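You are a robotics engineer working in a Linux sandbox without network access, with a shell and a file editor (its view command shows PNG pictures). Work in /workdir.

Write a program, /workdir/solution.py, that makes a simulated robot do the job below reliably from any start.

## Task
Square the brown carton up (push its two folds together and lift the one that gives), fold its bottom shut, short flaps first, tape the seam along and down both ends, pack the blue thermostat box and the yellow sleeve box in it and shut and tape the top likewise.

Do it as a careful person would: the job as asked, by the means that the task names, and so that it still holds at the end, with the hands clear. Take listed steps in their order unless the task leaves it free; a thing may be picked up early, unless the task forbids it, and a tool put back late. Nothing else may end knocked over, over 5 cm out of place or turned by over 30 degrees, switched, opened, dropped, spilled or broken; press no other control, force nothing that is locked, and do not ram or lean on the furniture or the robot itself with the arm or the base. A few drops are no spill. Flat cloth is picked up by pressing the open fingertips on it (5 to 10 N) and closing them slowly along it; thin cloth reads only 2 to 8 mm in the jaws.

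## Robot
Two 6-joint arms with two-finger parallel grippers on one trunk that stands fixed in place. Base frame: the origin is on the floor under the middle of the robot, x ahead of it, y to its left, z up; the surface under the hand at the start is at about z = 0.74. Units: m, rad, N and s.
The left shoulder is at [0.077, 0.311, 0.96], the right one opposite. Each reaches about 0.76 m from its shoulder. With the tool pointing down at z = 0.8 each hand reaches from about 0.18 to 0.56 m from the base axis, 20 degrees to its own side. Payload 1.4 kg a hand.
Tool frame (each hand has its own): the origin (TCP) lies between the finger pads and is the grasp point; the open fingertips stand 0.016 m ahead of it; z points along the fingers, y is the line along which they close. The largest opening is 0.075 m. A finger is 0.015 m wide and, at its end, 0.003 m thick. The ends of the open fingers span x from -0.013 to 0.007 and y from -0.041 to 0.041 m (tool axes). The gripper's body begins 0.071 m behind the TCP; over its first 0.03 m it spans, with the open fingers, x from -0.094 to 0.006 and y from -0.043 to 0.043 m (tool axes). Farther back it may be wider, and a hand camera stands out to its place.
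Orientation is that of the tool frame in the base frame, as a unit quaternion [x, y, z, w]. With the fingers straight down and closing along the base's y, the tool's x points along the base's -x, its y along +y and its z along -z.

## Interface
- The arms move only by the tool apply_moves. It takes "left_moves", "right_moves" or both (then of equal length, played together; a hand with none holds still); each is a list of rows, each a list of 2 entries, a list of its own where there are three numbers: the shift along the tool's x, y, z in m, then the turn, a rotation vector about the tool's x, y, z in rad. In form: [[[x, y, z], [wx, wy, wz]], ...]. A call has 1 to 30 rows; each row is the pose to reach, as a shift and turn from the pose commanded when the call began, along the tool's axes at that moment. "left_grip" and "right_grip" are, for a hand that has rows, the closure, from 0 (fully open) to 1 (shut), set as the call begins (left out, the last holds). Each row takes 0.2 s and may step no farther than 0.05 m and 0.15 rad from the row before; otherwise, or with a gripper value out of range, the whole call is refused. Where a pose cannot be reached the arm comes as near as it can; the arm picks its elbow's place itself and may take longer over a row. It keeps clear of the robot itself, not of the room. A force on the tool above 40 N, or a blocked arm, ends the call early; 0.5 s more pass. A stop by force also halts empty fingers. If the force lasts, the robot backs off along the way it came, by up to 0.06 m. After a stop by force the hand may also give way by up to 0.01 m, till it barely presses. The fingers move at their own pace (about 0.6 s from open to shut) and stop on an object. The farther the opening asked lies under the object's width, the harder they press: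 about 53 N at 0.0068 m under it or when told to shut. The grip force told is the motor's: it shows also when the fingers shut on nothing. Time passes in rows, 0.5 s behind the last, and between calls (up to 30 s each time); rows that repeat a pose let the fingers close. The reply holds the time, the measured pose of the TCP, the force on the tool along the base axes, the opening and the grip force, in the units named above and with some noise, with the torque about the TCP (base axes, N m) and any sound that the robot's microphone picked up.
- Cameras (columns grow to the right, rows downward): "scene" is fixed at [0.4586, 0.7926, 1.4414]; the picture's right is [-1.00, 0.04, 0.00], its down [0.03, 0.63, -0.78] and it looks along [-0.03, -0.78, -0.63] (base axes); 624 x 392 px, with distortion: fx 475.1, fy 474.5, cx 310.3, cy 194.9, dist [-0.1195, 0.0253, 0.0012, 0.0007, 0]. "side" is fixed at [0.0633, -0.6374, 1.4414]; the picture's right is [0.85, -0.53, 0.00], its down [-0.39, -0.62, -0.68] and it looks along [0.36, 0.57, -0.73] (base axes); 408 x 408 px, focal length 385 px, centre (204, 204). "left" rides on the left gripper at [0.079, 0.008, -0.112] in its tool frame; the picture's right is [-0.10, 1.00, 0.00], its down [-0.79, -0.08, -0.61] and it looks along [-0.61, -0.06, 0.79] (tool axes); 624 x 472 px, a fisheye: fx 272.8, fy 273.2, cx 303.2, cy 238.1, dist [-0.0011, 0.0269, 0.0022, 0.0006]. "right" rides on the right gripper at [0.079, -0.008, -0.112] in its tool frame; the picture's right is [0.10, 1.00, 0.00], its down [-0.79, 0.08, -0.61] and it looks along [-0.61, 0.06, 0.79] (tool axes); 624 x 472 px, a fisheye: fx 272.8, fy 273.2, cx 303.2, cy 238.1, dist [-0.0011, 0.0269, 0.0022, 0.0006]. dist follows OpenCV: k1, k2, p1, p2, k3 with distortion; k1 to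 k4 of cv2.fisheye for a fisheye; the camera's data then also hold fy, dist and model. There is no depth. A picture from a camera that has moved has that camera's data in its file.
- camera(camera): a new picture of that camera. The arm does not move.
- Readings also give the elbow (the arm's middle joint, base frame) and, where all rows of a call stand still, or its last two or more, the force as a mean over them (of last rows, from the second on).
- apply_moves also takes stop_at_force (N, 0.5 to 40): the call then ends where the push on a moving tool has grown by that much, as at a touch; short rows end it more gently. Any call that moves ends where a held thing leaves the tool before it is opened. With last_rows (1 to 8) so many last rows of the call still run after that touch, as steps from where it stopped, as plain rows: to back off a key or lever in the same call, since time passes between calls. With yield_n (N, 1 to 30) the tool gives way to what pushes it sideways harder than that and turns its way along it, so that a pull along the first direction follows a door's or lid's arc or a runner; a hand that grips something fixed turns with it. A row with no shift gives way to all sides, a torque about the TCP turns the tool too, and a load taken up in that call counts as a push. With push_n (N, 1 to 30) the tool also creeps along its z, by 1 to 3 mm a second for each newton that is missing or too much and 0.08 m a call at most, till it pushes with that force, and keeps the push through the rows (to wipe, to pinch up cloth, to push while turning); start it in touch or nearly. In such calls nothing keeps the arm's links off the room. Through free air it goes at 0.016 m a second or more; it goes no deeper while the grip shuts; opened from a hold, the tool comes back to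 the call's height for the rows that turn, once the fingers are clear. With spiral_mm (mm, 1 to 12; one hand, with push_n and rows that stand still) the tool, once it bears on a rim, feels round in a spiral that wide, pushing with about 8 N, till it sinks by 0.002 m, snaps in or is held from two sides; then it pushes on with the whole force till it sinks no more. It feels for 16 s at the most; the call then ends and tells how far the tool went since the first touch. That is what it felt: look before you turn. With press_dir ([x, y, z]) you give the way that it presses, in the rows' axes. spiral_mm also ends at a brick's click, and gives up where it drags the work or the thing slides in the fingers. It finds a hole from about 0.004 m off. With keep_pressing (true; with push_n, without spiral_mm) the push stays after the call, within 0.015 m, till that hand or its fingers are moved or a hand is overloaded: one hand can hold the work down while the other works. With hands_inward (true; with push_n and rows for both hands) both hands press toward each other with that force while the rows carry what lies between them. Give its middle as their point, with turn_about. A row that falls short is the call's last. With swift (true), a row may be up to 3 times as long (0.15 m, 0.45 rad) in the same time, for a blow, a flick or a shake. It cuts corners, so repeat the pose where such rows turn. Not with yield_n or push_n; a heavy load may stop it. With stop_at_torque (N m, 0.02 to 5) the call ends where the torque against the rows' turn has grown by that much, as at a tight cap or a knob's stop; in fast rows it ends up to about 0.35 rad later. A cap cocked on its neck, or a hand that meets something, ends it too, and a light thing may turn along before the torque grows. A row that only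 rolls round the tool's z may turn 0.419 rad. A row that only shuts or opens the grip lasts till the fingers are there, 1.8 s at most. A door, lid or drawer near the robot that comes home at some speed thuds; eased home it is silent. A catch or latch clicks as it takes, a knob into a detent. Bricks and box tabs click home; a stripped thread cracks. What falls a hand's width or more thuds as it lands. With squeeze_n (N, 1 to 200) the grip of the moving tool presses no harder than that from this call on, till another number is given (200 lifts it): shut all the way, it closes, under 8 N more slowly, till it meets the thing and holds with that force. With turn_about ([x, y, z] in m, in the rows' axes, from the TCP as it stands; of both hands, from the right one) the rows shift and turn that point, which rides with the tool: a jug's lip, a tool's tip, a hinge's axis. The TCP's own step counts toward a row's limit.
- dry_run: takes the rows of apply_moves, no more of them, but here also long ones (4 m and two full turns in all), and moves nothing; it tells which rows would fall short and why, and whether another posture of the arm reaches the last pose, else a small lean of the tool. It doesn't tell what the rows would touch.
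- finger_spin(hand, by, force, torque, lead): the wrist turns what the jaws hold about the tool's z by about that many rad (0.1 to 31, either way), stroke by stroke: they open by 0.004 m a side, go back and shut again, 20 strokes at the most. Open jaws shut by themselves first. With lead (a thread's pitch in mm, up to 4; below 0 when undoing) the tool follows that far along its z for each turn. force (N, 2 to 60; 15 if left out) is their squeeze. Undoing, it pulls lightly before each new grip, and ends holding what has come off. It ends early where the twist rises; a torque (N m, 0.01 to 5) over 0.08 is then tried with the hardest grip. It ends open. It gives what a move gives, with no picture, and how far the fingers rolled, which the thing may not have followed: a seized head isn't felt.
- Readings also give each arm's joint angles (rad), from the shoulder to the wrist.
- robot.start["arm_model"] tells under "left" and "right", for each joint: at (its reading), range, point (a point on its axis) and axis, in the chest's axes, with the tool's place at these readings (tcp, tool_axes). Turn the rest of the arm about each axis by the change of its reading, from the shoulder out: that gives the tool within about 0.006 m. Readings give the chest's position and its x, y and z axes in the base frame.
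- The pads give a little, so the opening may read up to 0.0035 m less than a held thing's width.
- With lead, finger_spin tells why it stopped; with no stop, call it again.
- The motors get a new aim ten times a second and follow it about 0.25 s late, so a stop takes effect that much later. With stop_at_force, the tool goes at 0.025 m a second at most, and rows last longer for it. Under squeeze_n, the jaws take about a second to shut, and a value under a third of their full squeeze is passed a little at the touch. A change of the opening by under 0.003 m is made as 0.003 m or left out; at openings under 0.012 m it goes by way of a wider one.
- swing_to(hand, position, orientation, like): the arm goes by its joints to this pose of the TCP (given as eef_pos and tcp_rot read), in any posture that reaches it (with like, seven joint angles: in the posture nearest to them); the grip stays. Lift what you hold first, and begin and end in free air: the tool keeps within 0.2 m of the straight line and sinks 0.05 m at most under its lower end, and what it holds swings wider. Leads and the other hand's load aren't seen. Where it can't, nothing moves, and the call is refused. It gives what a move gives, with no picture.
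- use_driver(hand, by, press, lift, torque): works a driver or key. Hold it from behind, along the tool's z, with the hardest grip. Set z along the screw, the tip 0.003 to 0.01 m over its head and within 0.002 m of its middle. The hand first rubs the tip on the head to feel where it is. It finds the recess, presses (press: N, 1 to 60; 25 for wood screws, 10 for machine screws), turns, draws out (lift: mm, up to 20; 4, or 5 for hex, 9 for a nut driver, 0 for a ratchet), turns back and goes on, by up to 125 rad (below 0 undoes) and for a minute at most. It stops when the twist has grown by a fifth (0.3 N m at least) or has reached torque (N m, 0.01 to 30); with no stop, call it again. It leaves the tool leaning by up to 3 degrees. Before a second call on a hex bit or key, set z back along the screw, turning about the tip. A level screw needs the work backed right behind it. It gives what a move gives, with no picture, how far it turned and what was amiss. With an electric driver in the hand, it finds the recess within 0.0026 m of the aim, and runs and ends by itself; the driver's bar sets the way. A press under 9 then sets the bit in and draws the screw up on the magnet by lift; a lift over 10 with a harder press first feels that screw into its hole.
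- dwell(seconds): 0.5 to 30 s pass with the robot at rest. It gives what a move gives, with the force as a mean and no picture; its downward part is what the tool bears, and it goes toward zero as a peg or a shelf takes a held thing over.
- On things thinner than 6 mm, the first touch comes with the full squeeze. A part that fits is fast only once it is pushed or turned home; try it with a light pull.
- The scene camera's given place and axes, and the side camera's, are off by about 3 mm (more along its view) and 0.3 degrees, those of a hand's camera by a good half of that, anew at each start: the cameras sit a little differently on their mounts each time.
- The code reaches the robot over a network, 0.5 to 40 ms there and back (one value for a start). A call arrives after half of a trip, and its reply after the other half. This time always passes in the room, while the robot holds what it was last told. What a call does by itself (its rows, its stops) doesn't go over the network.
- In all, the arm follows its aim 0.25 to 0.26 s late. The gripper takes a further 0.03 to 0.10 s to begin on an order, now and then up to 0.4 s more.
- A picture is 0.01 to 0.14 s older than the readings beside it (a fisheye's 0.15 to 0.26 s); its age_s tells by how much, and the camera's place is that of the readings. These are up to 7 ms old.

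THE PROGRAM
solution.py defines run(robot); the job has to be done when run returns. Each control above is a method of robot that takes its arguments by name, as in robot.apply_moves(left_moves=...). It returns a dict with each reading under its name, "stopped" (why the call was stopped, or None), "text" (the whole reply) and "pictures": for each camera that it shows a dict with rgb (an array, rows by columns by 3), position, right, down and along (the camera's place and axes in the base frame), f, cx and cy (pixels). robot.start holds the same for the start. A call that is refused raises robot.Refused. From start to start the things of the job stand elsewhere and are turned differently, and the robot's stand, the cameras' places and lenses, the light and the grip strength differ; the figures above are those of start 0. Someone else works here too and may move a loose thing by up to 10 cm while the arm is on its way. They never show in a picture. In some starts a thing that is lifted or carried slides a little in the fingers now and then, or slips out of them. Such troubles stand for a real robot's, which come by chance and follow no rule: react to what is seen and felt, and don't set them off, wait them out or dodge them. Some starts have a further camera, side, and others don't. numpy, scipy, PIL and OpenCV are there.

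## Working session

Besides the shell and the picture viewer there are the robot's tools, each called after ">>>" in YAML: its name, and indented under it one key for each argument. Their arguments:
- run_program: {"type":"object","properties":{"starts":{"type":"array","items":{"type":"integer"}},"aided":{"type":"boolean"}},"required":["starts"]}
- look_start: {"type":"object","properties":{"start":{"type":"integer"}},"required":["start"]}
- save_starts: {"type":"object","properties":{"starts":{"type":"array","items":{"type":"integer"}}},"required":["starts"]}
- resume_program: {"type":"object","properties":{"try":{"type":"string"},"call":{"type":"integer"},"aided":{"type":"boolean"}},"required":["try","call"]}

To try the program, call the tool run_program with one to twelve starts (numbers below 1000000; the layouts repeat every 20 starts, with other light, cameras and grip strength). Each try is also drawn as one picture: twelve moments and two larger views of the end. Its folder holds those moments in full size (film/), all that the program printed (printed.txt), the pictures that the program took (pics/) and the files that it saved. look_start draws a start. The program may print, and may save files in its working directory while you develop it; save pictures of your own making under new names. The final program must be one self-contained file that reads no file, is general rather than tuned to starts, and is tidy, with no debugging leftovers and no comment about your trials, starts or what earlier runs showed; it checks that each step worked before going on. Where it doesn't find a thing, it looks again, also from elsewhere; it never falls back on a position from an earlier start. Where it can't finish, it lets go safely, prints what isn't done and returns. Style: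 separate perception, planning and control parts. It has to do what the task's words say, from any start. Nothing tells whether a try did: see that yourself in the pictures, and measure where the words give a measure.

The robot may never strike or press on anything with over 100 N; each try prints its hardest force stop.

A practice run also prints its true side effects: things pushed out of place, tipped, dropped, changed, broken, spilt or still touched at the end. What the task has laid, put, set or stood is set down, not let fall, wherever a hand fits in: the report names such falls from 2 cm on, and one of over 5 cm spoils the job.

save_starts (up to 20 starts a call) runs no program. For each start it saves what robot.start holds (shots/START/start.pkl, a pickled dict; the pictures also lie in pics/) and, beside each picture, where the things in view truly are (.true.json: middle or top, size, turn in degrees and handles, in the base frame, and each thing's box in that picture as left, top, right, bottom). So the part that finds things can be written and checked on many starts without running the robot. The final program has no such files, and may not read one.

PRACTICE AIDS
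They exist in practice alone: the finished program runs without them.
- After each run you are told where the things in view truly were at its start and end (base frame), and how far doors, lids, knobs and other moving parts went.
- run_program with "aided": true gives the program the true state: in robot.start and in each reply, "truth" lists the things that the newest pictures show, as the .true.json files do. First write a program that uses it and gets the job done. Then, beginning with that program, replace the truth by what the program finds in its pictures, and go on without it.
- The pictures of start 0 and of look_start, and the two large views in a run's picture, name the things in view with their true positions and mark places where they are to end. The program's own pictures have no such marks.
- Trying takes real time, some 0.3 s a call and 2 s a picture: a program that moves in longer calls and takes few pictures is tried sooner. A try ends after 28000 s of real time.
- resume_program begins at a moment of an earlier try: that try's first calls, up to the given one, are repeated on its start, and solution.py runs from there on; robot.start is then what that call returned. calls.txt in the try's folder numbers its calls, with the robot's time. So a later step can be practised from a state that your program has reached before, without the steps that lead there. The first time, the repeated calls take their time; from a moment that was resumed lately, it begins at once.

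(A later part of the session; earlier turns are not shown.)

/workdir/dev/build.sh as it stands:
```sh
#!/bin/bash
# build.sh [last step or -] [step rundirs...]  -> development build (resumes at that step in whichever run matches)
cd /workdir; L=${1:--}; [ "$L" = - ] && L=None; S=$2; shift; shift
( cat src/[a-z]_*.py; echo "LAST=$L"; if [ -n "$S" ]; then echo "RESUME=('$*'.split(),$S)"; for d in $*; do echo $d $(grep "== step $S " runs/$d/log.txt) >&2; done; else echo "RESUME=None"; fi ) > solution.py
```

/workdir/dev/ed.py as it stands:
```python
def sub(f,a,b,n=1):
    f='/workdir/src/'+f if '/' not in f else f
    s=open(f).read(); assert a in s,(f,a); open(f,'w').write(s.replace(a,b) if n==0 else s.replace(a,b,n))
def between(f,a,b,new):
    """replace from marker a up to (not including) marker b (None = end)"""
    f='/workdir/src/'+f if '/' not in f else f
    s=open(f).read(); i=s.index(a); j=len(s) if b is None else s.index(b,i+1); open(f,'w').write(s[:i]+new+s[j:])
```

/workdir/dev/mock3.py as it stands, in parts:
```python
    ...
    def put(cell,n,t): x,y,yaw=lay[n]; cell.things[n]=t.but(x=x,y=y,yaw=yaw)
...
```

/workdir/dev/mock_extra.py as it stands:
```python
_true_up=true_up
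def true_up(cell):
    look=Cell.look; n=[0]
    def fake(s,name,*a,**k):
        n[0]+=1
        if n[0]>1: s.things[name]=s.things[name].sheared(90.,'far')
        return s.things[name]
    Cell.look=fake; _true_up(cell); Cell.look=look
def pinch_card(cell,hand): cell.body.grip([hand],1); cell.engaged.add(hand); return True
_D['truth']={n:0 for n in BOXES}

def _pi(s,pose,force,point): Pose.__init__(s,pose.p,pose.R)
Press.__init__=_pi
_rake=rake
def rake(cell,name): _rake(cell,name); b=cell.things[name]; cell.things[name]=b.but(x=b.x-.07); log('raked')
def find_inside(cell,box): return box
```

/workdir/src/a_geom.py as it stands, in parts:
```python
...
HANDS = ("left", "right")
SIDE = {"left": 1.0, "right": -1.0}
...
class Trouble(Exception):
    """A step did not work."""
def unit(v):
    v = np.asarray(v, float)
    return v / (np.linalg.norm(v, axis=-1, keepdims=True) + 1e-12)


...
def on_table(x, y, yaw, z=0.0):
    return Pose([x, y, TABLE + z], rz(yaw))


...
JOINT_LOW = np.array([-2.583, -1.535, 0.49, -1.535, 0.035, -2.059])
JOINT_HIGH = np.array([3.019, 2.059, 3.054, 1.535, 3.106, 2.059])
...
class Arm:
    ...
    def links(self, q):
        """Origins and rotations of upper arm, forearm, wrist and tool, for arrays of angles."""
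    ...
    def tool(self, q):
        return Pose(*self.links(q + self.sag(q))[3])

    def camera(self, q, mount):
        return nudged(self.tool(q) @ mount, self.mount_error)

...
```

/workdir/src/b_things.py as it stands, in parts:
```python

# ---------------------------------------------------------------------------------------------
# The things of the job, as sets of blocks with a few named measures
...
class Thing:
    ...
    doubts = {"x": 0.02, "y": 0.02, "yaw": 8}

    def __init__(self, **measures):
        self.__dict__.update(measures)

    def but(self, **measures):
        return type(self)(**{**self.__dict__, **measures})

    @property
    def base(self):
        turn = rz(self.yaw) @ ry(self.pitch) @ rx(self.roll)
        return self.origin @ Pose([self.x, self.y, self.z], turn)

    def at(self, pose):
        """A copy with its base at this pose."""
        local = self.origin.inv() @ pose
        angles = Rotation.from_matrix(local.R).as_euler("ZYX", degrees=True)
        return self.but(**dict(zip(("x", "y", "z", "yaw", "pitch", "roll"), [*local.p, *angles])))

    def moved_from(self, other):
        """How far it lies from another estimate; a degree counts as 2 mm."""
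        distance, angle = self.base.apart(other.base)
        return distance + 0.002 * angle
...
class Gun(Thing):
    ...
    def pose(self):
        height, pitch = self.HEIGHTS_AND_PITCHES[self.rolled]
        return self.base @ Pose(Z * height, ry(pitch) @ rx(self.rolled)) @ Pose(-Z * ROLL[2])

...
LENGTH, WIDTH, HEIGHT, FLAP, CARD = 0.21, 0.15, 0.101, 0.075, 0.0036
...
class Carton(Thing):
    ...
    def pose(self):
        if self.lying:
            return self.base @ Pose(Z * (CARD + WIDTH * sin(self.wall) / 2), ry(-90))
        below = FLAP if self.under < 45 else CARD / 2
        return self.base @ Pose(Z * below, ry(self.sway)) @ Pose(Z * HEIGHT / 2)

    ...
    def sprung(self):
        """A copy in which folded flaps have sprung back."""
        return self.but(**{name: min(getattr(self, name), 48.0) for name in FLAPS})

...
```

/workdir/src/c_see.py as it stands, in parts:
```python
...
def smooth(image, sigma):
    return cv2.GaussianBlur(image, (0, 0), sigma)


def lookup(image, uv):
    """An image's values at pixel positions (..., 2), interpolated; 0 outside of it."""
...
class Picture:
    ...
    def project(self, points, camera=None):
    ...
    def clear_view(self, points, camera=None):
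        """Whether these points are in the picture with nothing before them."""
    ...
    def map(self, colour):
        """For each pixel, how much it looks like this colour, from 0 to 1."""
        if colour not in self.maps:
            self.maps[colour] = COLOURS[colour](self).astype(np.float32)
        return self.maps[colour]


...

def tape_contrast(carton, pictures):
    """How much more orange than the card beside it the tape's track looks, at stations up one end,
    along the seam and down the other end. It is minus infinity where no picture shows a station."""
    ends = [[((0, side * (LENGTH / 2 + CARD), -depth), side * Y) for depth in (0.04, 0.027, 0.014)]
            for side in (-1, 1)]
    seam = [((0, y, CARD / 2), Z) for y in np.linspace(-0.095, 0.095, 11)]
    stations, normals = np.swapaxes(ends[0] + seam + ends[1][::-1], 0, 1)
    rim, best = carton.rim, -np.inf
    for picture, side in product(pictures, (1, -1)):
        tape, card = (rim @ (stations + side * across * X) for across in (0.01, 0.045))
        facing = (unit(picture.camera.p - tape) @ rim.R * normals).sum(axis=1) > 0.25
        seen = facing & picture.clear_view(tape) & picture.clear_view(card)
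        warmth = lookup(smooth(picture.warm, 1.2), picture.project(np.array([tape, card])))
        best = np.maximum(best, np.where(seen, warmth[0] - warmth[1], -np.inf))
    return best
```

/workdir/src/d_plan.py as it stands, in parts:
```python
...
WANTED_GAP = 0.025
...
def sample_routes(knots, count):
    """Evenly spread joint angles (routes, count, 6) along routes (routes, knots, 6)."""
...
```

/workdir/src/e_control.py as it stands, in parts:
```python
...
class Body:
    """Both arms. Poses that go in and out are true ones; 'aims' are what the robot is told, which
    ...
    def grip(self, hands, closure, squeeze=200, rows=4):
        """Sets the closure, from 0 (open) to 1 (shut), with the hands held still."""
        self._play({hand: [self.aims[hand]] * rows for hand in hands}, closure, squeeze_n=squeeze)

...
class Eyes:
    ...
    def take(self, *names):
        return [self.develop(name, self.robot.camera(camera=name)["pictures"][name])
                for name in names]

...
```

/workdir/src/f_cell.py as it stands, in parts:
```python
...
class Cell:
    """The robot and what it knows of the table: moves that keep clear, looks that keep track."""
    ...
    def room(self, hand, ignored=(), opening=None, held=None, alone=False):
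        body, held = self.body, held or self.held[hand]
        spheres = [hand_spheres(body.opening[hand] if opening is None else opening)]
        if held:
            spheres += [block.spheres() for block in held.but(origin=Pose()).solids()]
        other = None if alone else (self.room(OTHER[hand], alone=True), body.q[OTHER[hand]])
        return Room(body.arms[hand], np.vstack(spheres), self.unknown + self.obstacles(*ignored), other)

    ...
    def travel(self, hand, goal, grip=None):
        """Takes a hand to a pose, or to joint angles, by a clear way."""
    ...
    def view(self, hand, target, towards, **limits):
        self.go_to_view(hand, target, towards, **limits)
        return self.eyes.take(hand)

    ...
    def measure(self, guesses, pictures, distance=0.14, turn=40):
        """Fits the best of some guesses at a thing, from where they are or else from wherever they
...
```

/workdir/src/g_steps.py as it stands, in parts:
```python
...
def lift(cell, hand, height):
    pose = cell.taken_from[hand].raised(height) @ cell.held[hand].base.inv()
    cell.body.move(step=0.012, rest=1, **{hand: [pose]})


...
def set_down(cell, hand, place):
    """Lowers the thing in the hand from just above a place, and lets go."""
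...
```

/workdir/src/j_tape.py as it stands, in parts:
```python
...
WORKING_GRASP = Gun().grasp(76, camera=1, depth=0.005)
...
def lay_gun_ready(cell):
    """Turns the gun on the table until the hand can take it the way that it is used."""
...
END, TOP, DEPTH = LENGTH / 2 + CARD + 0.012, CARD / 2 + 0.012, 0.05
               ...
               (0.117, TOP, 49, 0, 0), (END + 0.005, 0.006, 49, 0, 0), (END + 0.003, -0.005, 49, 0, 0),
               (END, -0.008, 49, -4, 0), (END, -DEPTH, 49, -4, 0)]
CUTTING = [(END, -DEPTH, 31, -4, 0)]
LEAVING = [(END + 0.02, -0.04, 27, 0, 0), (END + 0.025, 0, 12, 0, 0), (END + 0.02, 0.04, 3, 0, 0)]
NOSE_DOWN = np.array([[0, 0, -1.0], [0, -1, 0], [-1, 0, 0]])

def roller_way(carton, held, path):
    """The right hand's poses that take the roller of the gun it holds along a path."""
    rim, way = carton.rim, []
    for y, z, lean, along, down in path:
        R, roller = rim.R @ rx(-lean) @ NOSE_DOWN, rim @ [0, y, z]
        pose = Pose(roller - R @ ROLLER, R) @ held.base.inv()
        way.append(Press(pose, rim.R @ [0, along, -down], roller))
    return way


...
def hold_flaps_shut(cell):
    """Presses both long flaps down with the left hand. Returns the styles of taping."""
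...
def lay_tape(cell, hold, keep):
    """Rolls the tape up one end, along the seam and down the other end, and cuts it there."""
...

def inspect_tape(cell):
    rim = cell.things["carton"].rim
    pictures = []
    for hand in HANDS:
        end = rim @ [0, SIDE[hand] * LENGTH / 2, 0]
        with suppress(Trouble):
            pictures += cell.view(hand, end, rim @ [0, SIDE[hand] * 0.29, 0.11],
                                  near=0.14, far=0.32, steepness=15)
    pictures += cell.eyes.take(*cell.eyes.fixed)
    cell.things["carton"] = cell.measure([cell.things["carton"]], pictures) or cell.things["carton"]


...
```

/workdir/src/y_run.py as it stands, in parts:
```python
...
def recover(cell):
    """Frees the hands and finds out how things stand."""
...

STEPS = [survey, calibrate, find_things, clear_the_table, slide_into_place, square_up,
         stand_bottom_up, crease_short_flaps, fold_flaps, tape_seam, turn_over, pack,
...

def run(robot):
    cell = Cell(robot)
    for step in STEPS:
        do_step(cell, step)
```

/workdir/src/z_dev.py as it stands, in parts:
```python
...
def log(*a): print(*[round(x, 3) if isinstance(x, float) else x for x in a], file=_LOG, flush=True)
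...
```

```bash
cd /workdir && python3 - <<'E'
import glob,re
for d in sorted(glob.glob('runs/07[589]*')+glob.glob('runs/081*')):
    L=open(d+'/log.txt').read().split('\n'); o=''; 
    for i,l in enumerate(L):
        if l.startswith('styles') and o and not o.endswith('\n   '): o+='\n   '
        if 'heard' in l and ('rip' in l or 'snap' in l): o+='r'*l.count('rip')+'S'*l.count('snap')
        if 'roller' in l:
            v=[float(x) for x in re.findall(r'-?\d+\.?\d*',l)]
            o+=' (%d,%d,%d|%d) '%(v[0]-v[6],v[1]-v[7],v[2]-v[8],v[7]) if v[2]<-30 and abs(v[1])<135 else ' . '
    print(d[5:8],d[14:],'\n  ',o.strip())
E
```

```text
075 1 
   . r (2,-122,-46|-6) r . rr . rrrrr . r (-6,122,-44|-7) S (-2,124,-46|-6) 
    . r (-3,-122,-46|-3) r . rrr . rrrrr . rr (-8,120,-48|-3) rSS (-6,126,-53|-3)
075 3 
   . r (8,-123,-44|-6) r . rrrr . rrrrr . rr (10,121,-45|-7) S (10,123,-48|-7) 
    . r (5,-123,-44|-4) r . rr . rrrrr . rr (-1,120,-47|-4) rSS (2,124,-51|-4)
075 6 
   . r (11,-120,-45|-3) r . rrr . rr . rr (15,120,-44|-4) S (14,124,-47|-3) 
    . r (6,-120,-44|-3) r . rr . rrrr . rr (4,119,-45|-3) rSS (6,124,-49|-3)
075 8 
   
078 10 
   . r (5,-121,-44|-6) r . rrr . rrrrr . rr (8,121,-48|-6) S (10,124,-49|-6) 
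    . r (4,-121,-45|-2) r . rr . rrrr . rrrS (2,121,-52|-2) S (5,124,-51|-2)
078 11 
   . r (10,-121,-48|-4) r . rrr . rrrr . rr (6,119,-46|-4) S (7,126,-49|-6) 
    . r (10,-120,-46|-4) r . rr . rrrrr . rr (9,120,-48|-4) rSS (9,126,-50|-4)
078 4 
   . r (12,-121,-45|-5) r . rr . rrr . rr (11,121,-46|-5) S (13,122,-48|-6)
078 9 
   . r (3,-122,-46|-4) r . rr . rrrrr . rr (3,119,-47|-4) S (5,124,-50|-4) 
    . r (7,-122,-44|-6) r . rrrr . rrrrr . rr (5,120,-45|-6) rSS (7,125,-49|-6)
079 0 
   . r (11,-121,-45|-4) r . rrr . rrrrr . rr (2,120,-45|-4) S (3,125,-48|-6) 
    . r (4,-120,-46|-3) r . rrr . rrrr . rrrrS (2,120,-51|-3) S (5,123,-51|-3)
079 2 
   . r (4,-122,-50|-1) r . rrr . rrrr . rrr (1,119,-54|-1) S (6,125,-52|-4)
079 4 
   . r (10,-121,-46|-7) r . rrr . rrrrr . rr (11,120,-47|-7) S (12,126,-50|-8) 
    . r (5,-122,-46|-3) r . rr . rrrr . rr (3,120,-47|-3) rrSSS (6,124,-47|-3)
079 5 
   . r (5,-122,-46|-9) r . rrr . rrr . rr (9,122,-46|-10) S (12,123,-49|-10) 
    . r (3,-122,-45|-2) r . rr . rrrr . rr (5,121,-47|-3) rSS (6,124,-50|-3)
081 12 
   . r (9,-121,-46|-13) r . rrr . rrrrr . rr (6,119,-45|-13) S (11,122,-50|-13) 
    . r (7,-121,-45|-8) r . rrr . rrrrr . rr (4,120,-48|-8) rSS (6,125,-51|-8) 
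    . r (-7,-122,-51|-4) rrS . rr . rrrrr . rr (-1,120,-46|-5) rSS (2,125,-51|-5)
081 16 
   . r (7,-121,-45|-4) r . rr . rrrrr . rr (4,119,-46|-4) S (3,126,-47|-6) 
    . r (3,-121,-45|-3) r . rr . rrrr . rr (2,120,-46|-3) rSS (5,126,-50|-3)
081 17 
   . r (7,-123,-48|-7) r . rr . rrrr . rr (3,119,-50|-7) S (4,125,-52|-8) 
    . r (4,-122,-49|-5) r . rrr . rrrrr . rrrS (6,120,-52|-5) S (10,124,-53|-5)
081 7 
   . r (9,-123,-44|-9) r . rrr . rrrrr . rr (2,120,-43|-9) S (2,124,-46|-9) 
    . r (7,-121,-43|-4) r . rrr . rrrrr . rr (3,119,-45|-4) rSS (3,124,-49|-4)
```

```bash
cd /workdir && python3 - <<'E'
exec(open('dev/ed.py').read())
between('c_see.py','def tape_contrast',None,'''def tape_contrast(carton, pictures, tail):
    """How much more orange than the card beside it the tape's track looks, at stations along the
    seam and so far down both ends. It is minus infinity where no picture shows a station."""
    ends = [((0, side * (LENGTH / 2 + CARD), -depth), side * Y)
            for side, depth in product((-1, 1), np.linspace(0.012, tail, 3))]
    seam = [((0, y, CARD / 2), Z) for y in np.linspace(-0.095, 0.095, 11)]
    stations, normals = np.swapaxes(ends + seam, 0, 1)
    rim, best = carton.rim, -np.inf
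    for picture, side in product(pictures, (1, -1)):
        tape, card = (rim @ (stations + side * across * X) for across in (0.01, 0.045))
        facing = (unit(picture.camera.p - tape) @ rim.R * normals).sum(axis=1) > 0.4
        seen = facing & picture.clear_view(tape) & picture.clear_view(card)
        warmth = lookup(smooth(picture.warm, 1.2), picture.project(np.array([tape, card])))
        best = np.maximum(best, np.where(seen, warmth[0] - warmth[1], -np.inf))
    return best
''')
between('j_tape.py','def inspect_tape','# ------','''def tape_holds(cell, tail):
    """Whether the tape lies along the seam and reaches so far down both ends. Each hand looks at
    its end, from low down and then, if that leaves a doubt, from above."""
    carton, pictures = cell.things["carton"], []
    cell.body.grip(HANDS, 1)
    for out, up in ((0.4, -0.13), (0.22, 0.2)):
        for hand, side in SIDE.items():
            end, place = carton.rim @ np.array([[0, side * LENGTH / 2, -0.03], [0, side * out, up]])
            with suppress(Trouble):
                pictures += cell.view(hand, end, place, near=0.14, steepness=15, aside=0.65)
        pictures += cell.eyes.take(*cell.eyes.fixed)
        carton = cell.things["carton"] = cell.measure([carton, carton.sprung()], pictures) or carton
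        contrast = tape_contrast(carton, pictures, tail)
        log('tape', np.round(contrast * 100)) #dev
        if (contrast > TAPE_CONTRAST).all():
            break
    seen = np.isfinite(contrast)
    return carton.shut and seen.any() and (contrast[seen] > TAPE_CONTRAST).all()


def tape_seam(cell):
    """Lays a strip of tape. A seam that is shut already gets another only if it needs it."""
    again = cell.things["carton"].shut
    if again and tape_holds(cell, FULL_TAIL):
        return
    lay_gun_ready(cell)
    hold, keep = hold_flaps_shut(cell)
    place = take(cell, "right", "tape gun", lambda gun: (WORKING_GRASP, gun.base))
    lift(cell, "right", 0.045)
    lay_tape(cell, hold, keep)
    put(cell, "right", place)
    if not tape_holds(cell, LEAST_TAIL if again else FULL_TAIL):
        raise Trouble("the tape does not stick all along")


''')
sub('j_tape.py','NOSE_DOWN = np','FULL_TAIL, LEAST_TAIL, TAPE_CONTRAST = 0.047, 0.03, 0.12\nNOSE_DOWN = np')
sub('j_tape.py','(END, -0.008, 49, -4, 0), (END, -DEPTH, 49, -4, 0)]','(END, -0.008, 49, -5, 0), (END, -DEPTH, 49, -5, 0)]')
sub('j_tape.py','rim @ [0, y, z]','rim @ [-0.003, y, z]')
sub('b_things.py','''    @property
    def doubts(self):
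        loose''','''    @property
    def shut(self):
        return min(self.near, self.far) > 80

    @property
    def doubts(self):
        loose''')
between('y_run.py','STEPS = [',None,'''JOB = {"finding the things": [survey, calibrate, find_things],
       "squaring the carton up": [clear_the_table, slide_into_place, square_up, stand_bottom_up],
       "folding the bottom shut": [crease_short_flaps, fold_flaps],
       "taping the bottom": [tape_seam],
       "packing the boxes": [turn_over, pack],
       "folding the top shut": [crease_short_flaps, fold_flaps],
       "taping the top": [tape_seam],
       "putting the tape gun back": [put_gun_back],
       "taking the hands clear": [clear_hands]}
ATTEMPTS = 4


def do_step(cell, step):
    for attempt in range(ATTEMPTS):
        try:
            if attempt:
                recover(cell)
            return step(cell)
        except Trouble as trouble:
            log('!! retry', trouble) #dev
            if attempt == ATTEMPTS - 1:
                raise


def lay_down_here(cell):
    """Sets what could not be taken to its place down right under the hand."""
    for hand in filter(cell.held.get, HANDS):
        base = cell.body.pose(hand) @ cell.held[hand].base
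        set_down(cell, hand, on_table(*base.p[:2], base.yaw))


def give_up(cell):
    """Leaves the table as safe and tidy as it still can be."""
    for step in (free_hands, lay_down_here, recover, put_gun_back, free_hands, clear_hands):
        with suppress(Trouble):
            step(cell)


def run(robot):
    cell, to_do = Cell(robot), list(JOB)
    try:
        while to_do:
            for step in JOB[to_do[0]]:
                do_step(cell, step)
            del to_do[0]
    except Trouble as trouble:
        print(f"Stopped, because {trouble}. Not done: {', '.join(to_do)}.")
        give_up(cell)
''')
sub('z_dev.py','def run(robot):','STEPS = sum(JOB.values(), [])\ndef run(robot):')
E
grep -n "SIDE =" src/a_geom.py; cat dev/mock3.py
```

```text
24:SIDE = {"left": 1.0, "right": -1.0}
"""offline check of planning: perfect arms, perfect sight.  mock3.py STARTS"""
import sys,pickle,numpy as np,os,json,time
from scipy.spatial.transform import Rotation as Rot
L=json.load(open('/workdir/dev/layouts.json')); src=open('/workdir/solution.py').read()
def one(a):
    d=f'/tmp/mock/{a}'; os.system(f'rm -rf {d}'); os.makedirs(d); os.chdir(d)
    ns={}; exec(compile(src,'/workdir/solution.py','exec'),ns); ns['RESUME']=None; Pose=ns['Pose']; lay=L[str(a)]; cellbox=[]; low={}
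    class M:
        class Refused(Exception): pass
        def __init__(s):
            s.start=pickle.load(open(f'/workdir/shots/{a}/start.pkl','rb')); s.cur={k:v for k,v in s.start.items() if k!='pictures'}; s.cur.update(text='heard: rip snap',stopped=None)
        def apply_moves(s,**k):
            Q={}
            for h in('left','right'):
                Q[h]=np.delete(s.cur[h+'_joint angles'],2)[None]
                if h+'_moves' in k:
                    P=Pose(s.cur[h+'_eef_pos'],Rot.from_quat(s.cur[h+'_tcp_rot']).as_matrix()); W=[P@Pose(d,Rot.from_rotvec(w).as_matrix()) for d,w in k[h+'_moves']]
                    for u,v in zip([P]+W,W):
                        dd,aa=u.apart(v); assert dd<.05 and aa<8.59,('row',dd,aa)
                    Q[h]=np.array([ns['IDEAL'][h].joints(x) for x in W]); q=Q[h][-1]; P=W[-1]; m=ns['joint_margin'](Q[h]).min(); low['margin']=min(low.get('margin',(9,)),(round(m,2),ns['_D']['k']))
                    s.cur[h+'_eef_pos']=list(P.p); s.cur[h+'_tcp_rot']=Rot.from_matrix(P.R).as_quat().tolist(); s.cur[h+'_joint angles']=[q[0],q[1],0,*q[2:]]
                    if h+'_grip' in k:
                        w=.075*(1-k[h+'_grip'])
                        if w<.01 and cellbox:
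                            c=cellbox[0]
                            if c.held[h]: w=s.cur[h+'_gripper_width']
                            elif s.cur[h+'_gripper_width']>.02:
                                for n,t in c.things.items():
                                    if min(b.distance(c.body.arms[h].tool(q).p) for b in t.solids())<.004: w=max(w,.054 if 'box' in n else .022 if 'gun' in n else .003)
                        s.cur[h+'_gripper_width']=w
                    s.cur['clock']+=.2*len(W)*(h=='left' or 'left_moves' not in k)
            if cellbox:
                c=cellbox[0]; S={}
                for h in Q:
                    r=c.room(h,[n for n in c.things if n!='leaflet'],alone=True); r.blocks=c.things['leaflet'].solids() if 'leaflet' in c.things else []
                    low['fixed']=min(low.get('fixed',(9,)),(round(r.gap(Q[h],0).min(),3),ns['_D']['k'],h)); S[h]=r.arm.spheres(Q[h],r.tool_spheres)
                (A,ra),(B,rb)=S.values(); low['arms']=min(low.get('arms',(9,)),(round((np.linalg.norm(A[:,:,None]-B[:,None],axis=-1)-ra[:,None]-rb).min(),3),ns['_D']['k']))
            s.cur['clock']+=.5; return dict(s.cur)
        def camera(s,camera): return dict(pictures={camera:{}})
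        def dwell(s,seconds): return dict(s.cur)
    def put(cell,n,t): x,y,yaw=lay[n]; cell.things[n]=t.but(x=x,y=y,yaw=yaw)
    def survey(cell): cellbox.append(cell); put(cell,'carton',ns['FLAT']); put(cell,'leaflet',ns['Leaflet']())
    def calibrate(cell):
        if os.environ.get('ERR'):
          rng=np.random.default_rng([int(os.environ['ERR']),int(a)])
          for h in ('right','left'): cell.body.arms[h]=ns['Arm'](h,ns['ARM_DOUBTS']*np.clip(rng.normal(size=15),-2,2)); ns['log']('cal',h,cell.body.arms[h].offsets*57.3)
        if os.environ.get('CAL'):
          for h in ('right','left'):
            cell.rest(ns['OTHER'][h]); P,_=ns['viewpoints'](cell.room(h),cell.eyes.mounts[h],cell.things['carton'].pose.p,far=.45 if h=='left' else .36,steepness=32); ns['log']('views',len(P))
            for q in ns['spread_out'](P,cell.body.q[h],5): cell.travel(h,q)
    def find_things(cell):
        put(cell,'tape gun',ns['Gun']()); cell.unknown=[]
        for n,c in ns['BOXES'].items(): put(cell,n,ns['Box'](name=n,colour=c))
    ns['STEPS'][:3]=[survey,calibrate,find_things]; C=ns['Cell']
    ns['ATTEMPTS']=1; C.look=lambda s,name,*a,**k: s.things[name]; C.measure=lambda s,t,*a,**k: t[0]; C.seek=C.measure; ns['Eyes'].take=lambda s,*n:[]
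    ns['feel_and_look']=lambda cell,h,*a,**k: cell.held[h]
    if os.path.exists('/workdir/dev/mock_extra.py'): exec(open('/workdir/dev/mock_extra.py').read(),ns)
    t=time.time(); ns['run'](M()); print('start',a,ns['_D']['k'],'calls',round(ns['_D']['clock']),'s robot',round(time.time()-t),'s cpu',low,flush=True)
if __name__=='__main__':
    import multiprocessing as mp
    A=sys.argv[1:] if sys.argv[1]!='all' else range(20)
    with mp.Pool(2,maxtasksperchild=1) as p: p.map(one,A,1)
```

```bash
cd /workdir && cat >> dev/mock_extra.py <<'E'
def tape_contrast(c,p,t): return np.ones(3)
_follow=Body.follow
def _f(s,hand,knots,*a,**k):
    if s.carried[hand]:
        P=np.array([s.arms[hand].tool(q)@s.carried[hand][0][1] for q in sample_routes(knots[None],7)[0]]); log('PATH',s.carried[hand][0][0],' '.join('(%.2f %.2f %.2f)'%tuple(p) for p in P))
    return _follow(s,hand,knots,*a,**k)
Body.follow=_f
E
dev/build.sh - && time OMP_NUM_THREADS=1 python3 dev/mock3.py all 2>&1 | cut -c1-170; grep -h "PATH 5" /tmp/mock/{0,8,12}/log.txt
```

```text
start 1 212 calls 631 s robot 15 s cpu {'margin': (0.07, 4), 'fixed': (0.012, 119, 'left'), 'arms': (0.016, 187)}
start 0 197 calls 600 s robot 17 s cpu {'margin': (0.1, 151), 'fixed': (0.012, 111, 'left'), 'arms': (0.005, 79)}
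start 2 206 calls 623 s robot 16 s cpu {'margin': (0.1, 161), 'fixed': (0.012, 121, 'left'), 'arms': (0.005, 89)}
start 3 213 calls 633 s robot 16 s cpu {'margin': (0.1, 160), 'fixed': (0.012, 120, 'left'), 'arms': (0.014, 195)}
start 5 197 calls 600 s robot 16 s cpu {'margin': (0.1, 10), 'fixed': (0.012, 112, 'left'), 'arms': (0.005, 80)}
start 4 211 calls 614 s robot 18 s cpu {'margin': (0.02, 164), 'fixed': (-0.004, 169, 'left'), 'arms': (0.015, 99)}
start 6 212 calls 630 s robot 18 s cpu {'margin': (0.06, 14), 'fixed': (0.012, 119, 'left'), 'arms': (0.014, 194)}
start 7 226 calls 670 s robot 17 s cpu {'margin': (0.02, 91), 'fixed': (0.012, 132, 'left'), 'arms': (0.014, 207)}
start 9 212 calls 633 s robot 17 s cpu {'margin': (0.1, 159), 'fixed': (0.012, 119, 'left'), 'arms': (0.014, 194)}
start 8 222 calls 657 s robot 17 s cpu {'margin': (0.1, 169), 'fixed': (0.012, 129, 'left'), 'arms': (0.014, 204)}
start 10 212 calls 629 s robot 17 s cpu {'margin': (0.1, 159), 'fixed': (0.012, 119, 'left'), 'arms': (0.005, 87)}
start 11 212 calls 631 s robot 17 s cpu {'margin': (0.1, 159), 'fixed': (0.012, 119, 'left'), 'arms': (0.016, 187)}
start 13 196 calls 595 s robot 17 s cpu {'margin': (0.1, 152), 'fixed': (0.012, 112, 'left'), 'arms': (0.005, 80)}
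start 12 213 calls 637 s robot 22 s cpu {'margin': (0.1, 159), 'fixed': (0.011, 183, 'right'), 'arms': (0.016, 106)}
start 14 212 calls 636 s robot 18 s cpu {'margin': (0.1, 159), 'fixed': (0.012, 119, 'left'), 'arms': (0.014, 194)}
start 15 212 calls 630 s robot 18 s cpu {'margin': (0.1, 159), 'fixed': (0.012, 119, 'left'), 'arms': (0.016, 187)}
start 16 213 calls 635 s robot 17 s cpu {'margin': (0.1, 159), 'fixed': (0.012, 119, 'left'), 'arms': (0.014, 194)}
start 17 225 calls 675 s robot 19 s cpu {'margin': (0.05, 22), 'fixed': (0.012, 132, 'left'), 'arms': (0.014, 207)}
start 18 196 calls 598 s robot 16 s cpu {'margin': (0.1, 151), 'fixed': (0.012, 111, 'left'), 'arms': (0.005, 79)}
start 19 212 calls 634 s robot 16 s cpu {'margin': (0.1, 159), 'fixed': (0.012, 119, 'left'), 'arms': (0.014, 194)}
PATH 5.0 (0.52 -0.58 0.83) (0.54 -0.51 0.92) (0.53 -0.46 1.00) (0.52 -0.41 1.03) (0.51 -0.35 1.03) (0.51 -0.30 1.04) (0.51 -0.25 1.07)
PATH 5.0 (0.34 -0.02 1.10) (0.40 -0.13 1.10) (0.42 -0.24 1.10) (0.41 -0.34 1.10) (0.48 -0.39 1.03) (0.52 -0.48 0.94) (0.52 -0.58 0.80)
PATH 5.0 (0.52 -0.58 0.83) (0.54 -0.51 0.91) (0.53 -0.46 0.97) (0.51 -0.41 0.99) (0.50 -0.35 0.98) (0.49 -0.31 0.98) (0.49 -0.26 0.99)
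PATH 5.0 (0.35 -0.01 1.03) (0.39 -0.09 1.02) (0.40 -0.18 1.02) (0.42 -0.31 1.00) (0.42 -0.43 0.97) (0.49 -0.49 0.90) (0.52 -0.58 0.80)
PATH 5.0 (0.50 -0.60 0.83) (0.51 -0.53 0.87) (0.51 -0.47 0.89) (0.51 -0.43 0.91) (0.51 -0.37 0.95) (0.52 -0.31 1.00) (0.51 -0.25 1.07)
PATH 5.0 (0.34 -0.02 1.10) (0.38 -0.07 1.09) (0.41 -0.14 1.08) (0.43 -0.21 1.09) (0.50 -0.31 1.03) (0.54 -0.45 0.93) (0.49 -0.60 0.80)
PATH 5.0 (0.50 -0.60 0.83) (0.51 -0.53 0.86) (0.51 -0.47 0.87) (0.50 -0.43 0.88) (0.50 -0.37 0.91) (0.49 -0.32 0.94) (0.49 -0.26 0.99)
PATH 5.0 (0.35 -0.01 1.03) (0.40 -0.08 1.01) (0.41 -0.15 1.01) (0.40 -0.23 1.02) (0.41 -0.29 1.01) (0.50 -0.42 0.92) (0.49 -0.60 0.80)
PATH 5.0 (0.47 -0.57 0.83) (0.41 -0.60 0.86) (0.34 -0.64 0.89) (0.41 -0.55 0.93) (0.46 -0.46 0.96) (0.50 -0.36 1.01) (0.51 -0.25 1.07)
PATH 5.0 (0.34 -0.02 1.10) (0.44 -0.20 1.21) (0.41 -0.41 1.31) (0.25 -0.55 1.38) (0.38 -0.64 1.24) (0.47 -0.63 0.98) (0.46 -0.57 0.80)
PATH 5.0 (0.47 -0.57 0.83) (0.42 -0.59 0.89) (0.35 -0.62 0.94) (0.41 -0.53 0.95) (0.45 -0.45 0.95) (0.47 -0.36 0.97) (0.49 -0.26 0.99)
PATH 5.0 (0.35 -0.01 1.03) (0.41 -0.30 1.11) (0.27 -0.50 1.15) (0.13 -0.56 1.11) (0.18 -0.61 1.01) (0.34 -0.60 0.88) (0.46 -0.57 0.80)
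real	2m56.790s
user	4m59.397s
sys	0m40.124s
```

```bash
cd /workdir && python3 - <<'E'
exec(open('dev/ed.py').read())
between('d_plan.py','def find_route','def viewpoints','''def route_lengths(room, knots):
    """How far the joints turn and, above all, how far the hand and its load travel."""
    tcp, tool = room.arm.links(sample_routes(knots, 12))[3]
    places = tcp + tool @ room.tool_spheres[:, :3].mean(axis=0)
    return sum(np.linalg.norm(np.diff(way, axis=1), axis=-1).sum(axis=1)
               for way in (knots, 10 * places))


def find_route(room, start, goal):
    """Joint-space knots from start to goal that keep clear, as short as a random search finds."""
    rng = np.random.default_rng(0)
    ends = [(q, room.gap(q) - 0.003) for q in (start, goal)]

    def lack(knots, count):
        """By how much each route falls short of the gap that it should keep."""
        q = sample_routes(knots, count)
        needed = WANTED_GAP
        for end, gap in ends:
            needed = np.minimum(needed, gap + 0.03 * np.abs(q - end).max(axis=-1))
        return (needed - room.gap(q)).max(axis=1, initial=0)

    def improved(best, vias, spread):
        middle = sample_routes(best[None], vias + 2)[0] if vias != len(best) - 2 else best
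        knots = middle + spread * rng.normal(size=(300, vias + 2, 6)) * [0.7, 0.7, 0.7, 1, 1, 1]
        knots = np.clip(knots, JOINT_LOW + 0.15, JOINT_HIGH - 0.15)
        knots[:, 0], knots[:, -1] = start, goal
        knots = knots[np.argsort(route_lengths(room, knots))[:160]]
        for other in knots[np.argsort(lack(knots, 14), kind="stable")[:20]]:
            best = min(best, other, key=rating)
            if rating(other)[0] == 0:
                break
        return best

    ratings = {}

    def rating(knots):
        if knots.tobytes() not in ratings:
            ratings[knots.tobytes()] = lack(knots[None], 80)[0], route_lengths(room, knots[None])[0]
        return ratings[knots.tobytes()]

    best = np.array([start, goal])
    for style in ((1, 0.15), (2, 0.12), (3, 0.1), (1, 0.45), (2, 0.3), (3, 0.08), (2, 0.55),
                  (3, 0.4), (3, 0.7), (3, 0.15)):
        if rating(best)[0] > 0:
            best = improved(best, *style)
    if rating(best)[0] > 0.012:
        raise Trouble(f"there is no clear way for the {room.arm.hand} arm")
    for spread in (0.25, 0.2, 0.15, 0.1, 0.1):
        if rating(best)[1] > 1.25 * rating(np.array([start, goal]))[1]:
            best = improved(best, len(best) - 2, spread)
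    return best


''')
E
dev/build.sh - && time OMP_NUM_THREADS=1 python3 dev/mock3.py all 2>&1 | cut -c1-170; grep -h "PATH 5" /tmp/mock/{4,12}/log.txt; python3 - <<'E'
import re,numpy as np
for k in range(20):
    P=np.array([[float(x) for x in m.split()] for l in open(f'/tmp/mock/{k}/log.txt') if l.startswith('PATH 5') for m in re.findall(r'\((.*?)\)',l)])
    B=np.array([[float(x) for x in m.split()] for l in open(f'/tmp/mock/{k}/log.txt') if l.startswith('PATH 2') for m in re.findall(r'\((.*?)\)',l)])
    print(k,P.min(0),P.max(0),B.min(0),B.max(0))
E
```

```text
start 1 213 calls 637 s robot 26 s cpu {'margin': (0.07, 4), 'fixed': (0.012, 120, 'left'), 'arms': (0.016, 188)}
start 0 198 calls 603 s robot 26 s cpu {'margin': (0.1, 152), 'fixed': (0.012, 112, 'left'), 'arms': (0.005, 80)}
start 3 214 calls 635 s robot 23 s cpu {'margin': (0.1, 161), 'fixed': (0.012, 121, 'left'), 'arms': (0.013, 196)}
start 2 207 calls 629 s robot 25 s cpu {'margin': (0.1, 162), 'fixed': (0.012, 122, 'left'), 'arms': (0.005, 90)}
start 5 198 calls 606 s robot 24 s cpu {'margin': (0.1, 10), 'fixed': (0.012, 112, 'left'), 'arms': (0.005, 80)}
start 4 210 calls 613 s robot 26 s cpu {'margin': (0.02, 163), 'fixed': (-0.004, 168, 'left'), 'arms': (0.015, 98)}
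start 7 227 calls 671 s robot 22 s cpu {'margin': (0.02, 92), 'fixed': (0.012, 133, 'left'), 'arms': (0.011, 208)}
start 6 213 calls 630 s robot 23 s cpu {'margin': (0.06, 14), 'fixed': (0.012, 120, 'left'), 'arms': (0.014, 195)}
start 9 213 calls 633 s robot 24 s cpu {'margin': (0.1, 160), 'fixed': (0.012, 120, 'left'), 'arms': (0.014, 195)}
start 8 223 calls 660 s robot 25 s cpu {'margin': (0.1, 170), 'fixed': (0.012, 130, 'left'), 'arms': (0.013, 205)}
start 10 213 calls 631 s robot 25 s cpu {'margin': (0.1, 160), 'fixed': (0.012, 120, 'left'), 'arms': (0.005, 88)}
start 11 213 calls 637 s robot 27 s cpu {'margin': (0.1, 160), 'fixed': (0.012, 120, 'left'), 'arms': (0.014, 195)}
start 13 197 calls 603 s robot 28 s cpu {'margin': (0.1, 152), 'fixed': (0.012, 112, 'left'), 'arms': (0.005, 80)}
start 12 213 calls 635 s robot 43 s cpu {'margin': (0.1, 159), 'fixed': (0.011, 183, 'right'), 'arms': (0.017, 187)}
start 14 213 calls 639 s robot 28 s cpu {'margin': (0.1, 160), 'fixed': (0.012, 120, 'left'), 'arms': (0.013, 195)}
start 15 213 calls 636 s robot 27 s cpu {'margin': (0.1, 160), 'fixed': (0.012, 120, 'left'), 'arms': (0.016, 107)}
start 16 214 calls 636 s robot 26 s cpu {'margin': (0.1, 160), 'fixed': (0.012, 120, 'left'), 'arms': (0.011, 195)}
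start 17 226 calls 677 s robot 26 s cpu {'margin': (0.05, 22), 'fixed': (0.012, 133, 'left'), 'arms': (0.013, 208)}
start 18 197 calls 603 s robot 24 s cpu {'margin': (0.1, 152), 'fixed': (0.012, 112, 'left'), 'arms': (0.005, 80)}
start 19 213 calls 634 s robot 22 s cpu {'margin': (0.1, 160), 'fixed': (0.012, 120, 'left'), 'arms': (0.014, 195)}
PATH 5.0 (0.38 -0.57 0.83) (0.40 -0.51 0.87) (0.41 -0.47 0.90) (0.42 -0.43 0.93) (0.43 -0.37 0.96) (0.45 -0.32 1.01) (0.45 -0.26 1.07)
PATH 5.0 (0.30 -0.01 1.10) (0.34 -0.09 1.10) (0.32 -0.16 1.11) (0.34 -0.22 1.10) (0.41 -0.31 1.02) (0.43 -0.45 0.93) (0.37 -0.57 0.80)
PATH 5.0 (0.38 -0.57 0.83) (0.40 -0.52 0.85) (0.40 -0.48 0.87) (0.41 -0.46 0.88) (0.42 -0.41 0.91) (0.44 -0.36 0.95) (0.45 -0.30 0.99)
PATH 5.0 (0.31 -0.05 1.03) (0.37 -0.12 1.04) (0.38 -0.16 1.03) (0.40 -0.21 1.03) (0.42 -0.32 0.96) (0.41 -0.44 0.90) (0.37 -0.57 0.80)
PATH 5.0 (0.47 -0.57 0.83) (0.41 -0.58 0.88) (0.37 -0.56 0.92) (0.39 -0.49 0.96) (0.42 -0.43 1.00) (0.47 -0.35 1.02) (0.51 -0.25 1.07)
PATH 5.0 (0.34 -0.02 1.10) (0.38 -0.13 1.07) (0.38 -0.22 1.04) (0.37 -0.31 1.01) (0.38 -0.44 0.98) (0.40 -0.54 0.91) (0.46 -0.57 0.80)
PATH 5.0 (0.47 -0.57 0.83) (0.43 -0.59 0.90) (0.41 -0.55 0.94) (0.40 -0.50 0.96) (0.41 -0.45 0.96) (0.46 -0.36 0.96) (0.49 -0.26 0.99)
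PATH 5.0 (0.35 -0.01 1.03) (0.32 -0.22 1.03) (0.35 -0.31 0.98) (0.37 -0.45 0.96) (0.37 -0.55 0.93) (0.43 -0.56 0.88) (0.46 -0.57 0.80)
0 [ 0.34 -0.58  0.8 ] [ 0.53 -0.01  1.12] [ 0.33 -0.01  0.8 ] [0.58 0.27 0.99]
1 [ 0.32 -0.6   0.8 ] [ 0.51 -0.01  1.16] [ 0.28 -0.01  0.8 ] [0.55 0.21 0.99]
2 [ 0.34 -0.67  0.8 ] [ 0.53 -0.01  1.1 ] [ 0.33 -0.07  0.8 ] [0.58 0.21 0.99]
3 [ 0.34 -0.6   0.8 ] [ 0.53 -0.01  1.11] [ 0.33 -0.06  0.8 ] [0.57 0.21 0.99]
4 [ 0.3  -0.57  0.8 ] [ 0.45 -0.01  1.11] [ 0.31 -0.01  0.8 ] [0.5  0.22 0.98]
5 [ 0.34 -0.62  0.8 ] [ 0.51 -0.01  1.1 ] [ 0.31 -0.07  0.8 ] [0.5  0.21 0.99]
6 [ 0.34 -0.57  0.8 ] [ 0.54 -0.01  1.11] [ 0.31 -0.01  0.8 ] [0.52 0.21 0.99]
7 [ 0.34 -0.63  0.8 ] [ 0.51 -0.01  1.11] [ 0.31 -0.07  0.8 ] [0.63 0.21 0.99]
8 [ 0.34 -0.6   0.8 ] [ 0.53 -0.01  1.11] [ 0.31 -0.09  0.8 ] [0.65 0.21 0.99]
9 [ 0.34 -0.57  0.8 ] [ 0.54 -0.01  1.11] [ 0.31 -0.01  0.8 ] [0.5  0.21 0.99]
10 [ 0.34 -0.57  0.8 ] [ 0.51 -0.01  1.1 ] [ 0.33 -0.01  0.8 ] [0.49 0.21 0.99]
11 [ 0.34 -0.57  0.8 ] [ 0.51 -0.01  1.1 ] [ 0.33 -0.01  0.8 ] [0.56 0.23 0.99]
12 [ 0.32 -0.59  0.8 ] [ 0.51 -0.01  1.1 ] [ 0.28 -0.01  0.8 ] [0.5  0.21 0.99]
13 [ 0.34 -0.63  0.8 ] [ 0.51 -0.01  1.1 ] [ 0.3  -0.01  0.8 ] [0.5  0.21 0.99]
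14 [ 0.34 -0.6   0.8 ] [ 0.53 -0.01  1.11] [ 0.31 -0.08  0.79] [0.52 0.21 0.99]
15 [ 0.34 -0.57  0.8 ] [ 0.51 -0.01  1.1 ] [ 0.33 -0.06  0.8 ] [0.54 0.21 0.99]
16 [ 0.34 -0.63  0.8 ] [ 0.51 -0.01  1.11] [ 0.31 -0.02  0.8 ] [0.61 0.21 0.99]
17 [ 0.34 -0.6   0.8 ] [ 0.53 -0.01  1.11] [ 0.33 -0.12  0.8 ] [0.54 0.21 0.99]
18 [ 0.34 -0.59  0.8 ] [ 0.51 -0.01  1.1 ] [ 0.31 -0.01  0.8 ] [0.5  0.21 0.99]
19 [ 0.34 -0.57  0.8 ] [ 0.54 -0.01  1.11] [ 0.33 -0.01  0.79] [0.53 0.21 0.99]
real	4m26.169s
user	7m36.640s
sys	0m56.291s
```

```bash
cd /workdir && python3 - <<'E'
exec(open('dev/ed.py').read())
between('d_plan.py','def route_lengths','def viewpoints','''Route = namedtuple("Route", "lack length knots")


class RouteSearch:
    """A random search for joint-space knots from a start to a goal."""

    def __init__(self, room, start, goal):
        self.room, self.rng = room, np.random.default_rng(0)
        self.ends = [(q, room.gap(q) - 0.003) for q in (start, goal)]
        self.best = self.direct = self._rated(np.array([start, goal]))

    def _lacks(self, knots, count):
        """By how much each route falls short of the gap that it should keep."""
        q, needed = sample_routes(knots, count), WANTED_GAP
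        for end, gap in self.ends:
            needed = np.minimum(needed, gap + 0.03 * np.abs(q - end).max(axis=-1))
        return (needed - self.room.gap(q)).max(axis=1, initial=0)

    def _lengths(self, knots):
        """How far the joints turn and, above all, how far the hand and its load travel."""
        tcp, tool = self.room.arm.links(sample_routes(knots, 12))[3]
        places = tcp + tool @ self.room.tool_spheres[:, :3].mean(axis=0)
        return sum(np.linalg.norm(np.diff(way, axis=1), axis=-1).sum(axis=1)
                   for way in (knots, 10 * places))

    def _rated(self, knots):
        return Route(self._lacks(knots[None], 80)[0], self._lengths(knots[None])[0], knots)

    def improve(self, vias, spread):
        """Tries routes with so many knots on the way, scattered round the best one."""
        middle = self.best.knots
        if len(middle) != vias + 2:
            middle = sample_routes(middle[None], vias + 2)[0]
        scatter = self.rng.normal(size=(300, vias + 2, 6)) * [0.7, 0.7, 0.7, 1, 1, 1]
        knots = np.clip(middle + spread * scatter, JOINT_LOW + 0.15, JOINT_HIGH - 0.15)
        knots[:, [0, -1]] = self.direct.knots
        knots = knots[np.argsort(self._lengths(knots))[:160]]
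        for route in map(self._rated, knots[np.argsort(self._lacks(knots, 14), kind="stable")[:20]]):
            self.best = min(self.best, route, key=lambda r: (r.lack, r.length))
            if route.lack == 0:
                break


def find_route(room, start, goal):
    """Knots that keep clear, on as short a way as is found."""
    routes = RouteSearch(room, start, goal)
    for vias, spread in ((1, 0.15), (2, 0.12), (3, 0.1), (1, 0.45), (2, 0.3), (3, 0.08), (2, 0.55),
                         (3, 0.4), (3, 0.7), (3, 0.15)):
        if routes.best.lack > 0:
            routes.improve(vias, spread)
    if routes.best.lack > 0.012:
        raise Trouble(f"there is no clear way for the {room.arm.hand} arm")
    for spread in (0.25, 0.2, 0.15, 0.1, 0.1):
        if routes.best.length > 1.25 * routes.direct.length:
            routes.improve(len(routes.best.knots) - 2, spread)
    return routes.best.knots


''')
E
sed -n 1,40p src/a_geom.py
```

```text
"""Erects a carton, packs two boxes in it and tapes it shut, with two arms.

The parts are geometry, perception, planning, control and the steps of the job.
Places are in the base frame, in metres and newtons. Angles that are written out are degrees.
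"""
import re
from contextlib import suppress
from itertools import product

import cv2
import numpy as np
from scipy.optimize import least_squares
from scipy.spatial.transform import Rotation

# ---------------------------------------------------------------------------------------------
# Geometry
# ---------------------------------------------------------------------------------------------

DEG = np.pi / 180
TABLE = 0.74
X, Y, Z = np.eye(3)
DOWN = np.diag([-1.0, 1.0, -1.0])
HANDS = ("left", "right")
SIDE = {"left": 1.0, "right": -1.0}
OTHER = {"left": "right", "right": "left"}


class Trouble(Exception):
    """A step did not work."""


def unit(v):
    v = np.asarray(v, float)
    return v / (np.linalg.norm(v, axis=-1, keepdims=True) + 1e-12)


def about(axis, angle):
    """Rotations about a coordinate axis (0, 1 or 2), for an angle or an array of them in rad."""
    i, j = (axis + 1) % 3, (axis + 2) % 3
    R = np.zeros(np.shape(angle) + (3, 3))
```

```bash
cd /workdir && python3 - <<'E'
exec(open('dev/ed.py').read())
sub('a_geom.py','from contextlib','from collections import namedtuple\nfrom contextlib')
E
cat > dev/final.sh <<'E'
#!/bin/bash
# final build: no harness, no #dev lines
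cd /workdir; cat $(ls src/[a-y]_*.py | grep -v x_exp) | grep -v '#dev$' > solution.py; python3 -m py_compile solution.py; grep -nE '\b(log|tell|log_fit|tell_gun|_D)\(' solution.py | grep -v np.log; wc -l solution.py
E
chmod +x dev/final.sh; dev/final.sh; dev/build.sh - && OMP_NUM_THREADS=1 python3 dev/mock3.py 12 4 2>&1 | cut -c1-170; rm -rf runs/06[6-9]*/pics runs/07[0-4]*/pics
```

```text
2756 solution.py
start 4 210 calls 613 s robot 25 s cpu {'margin': (0.02, 163), 'fixed': (-0.004, 168, 'left'), 'arms': (0.015, 98)}
start 12 213 calls 635 s robot 34 s cpu {'margin': (0.1, 159), 'fixed': (0.011, 183, 'right'), 'arms': (0.017, 187)}
```

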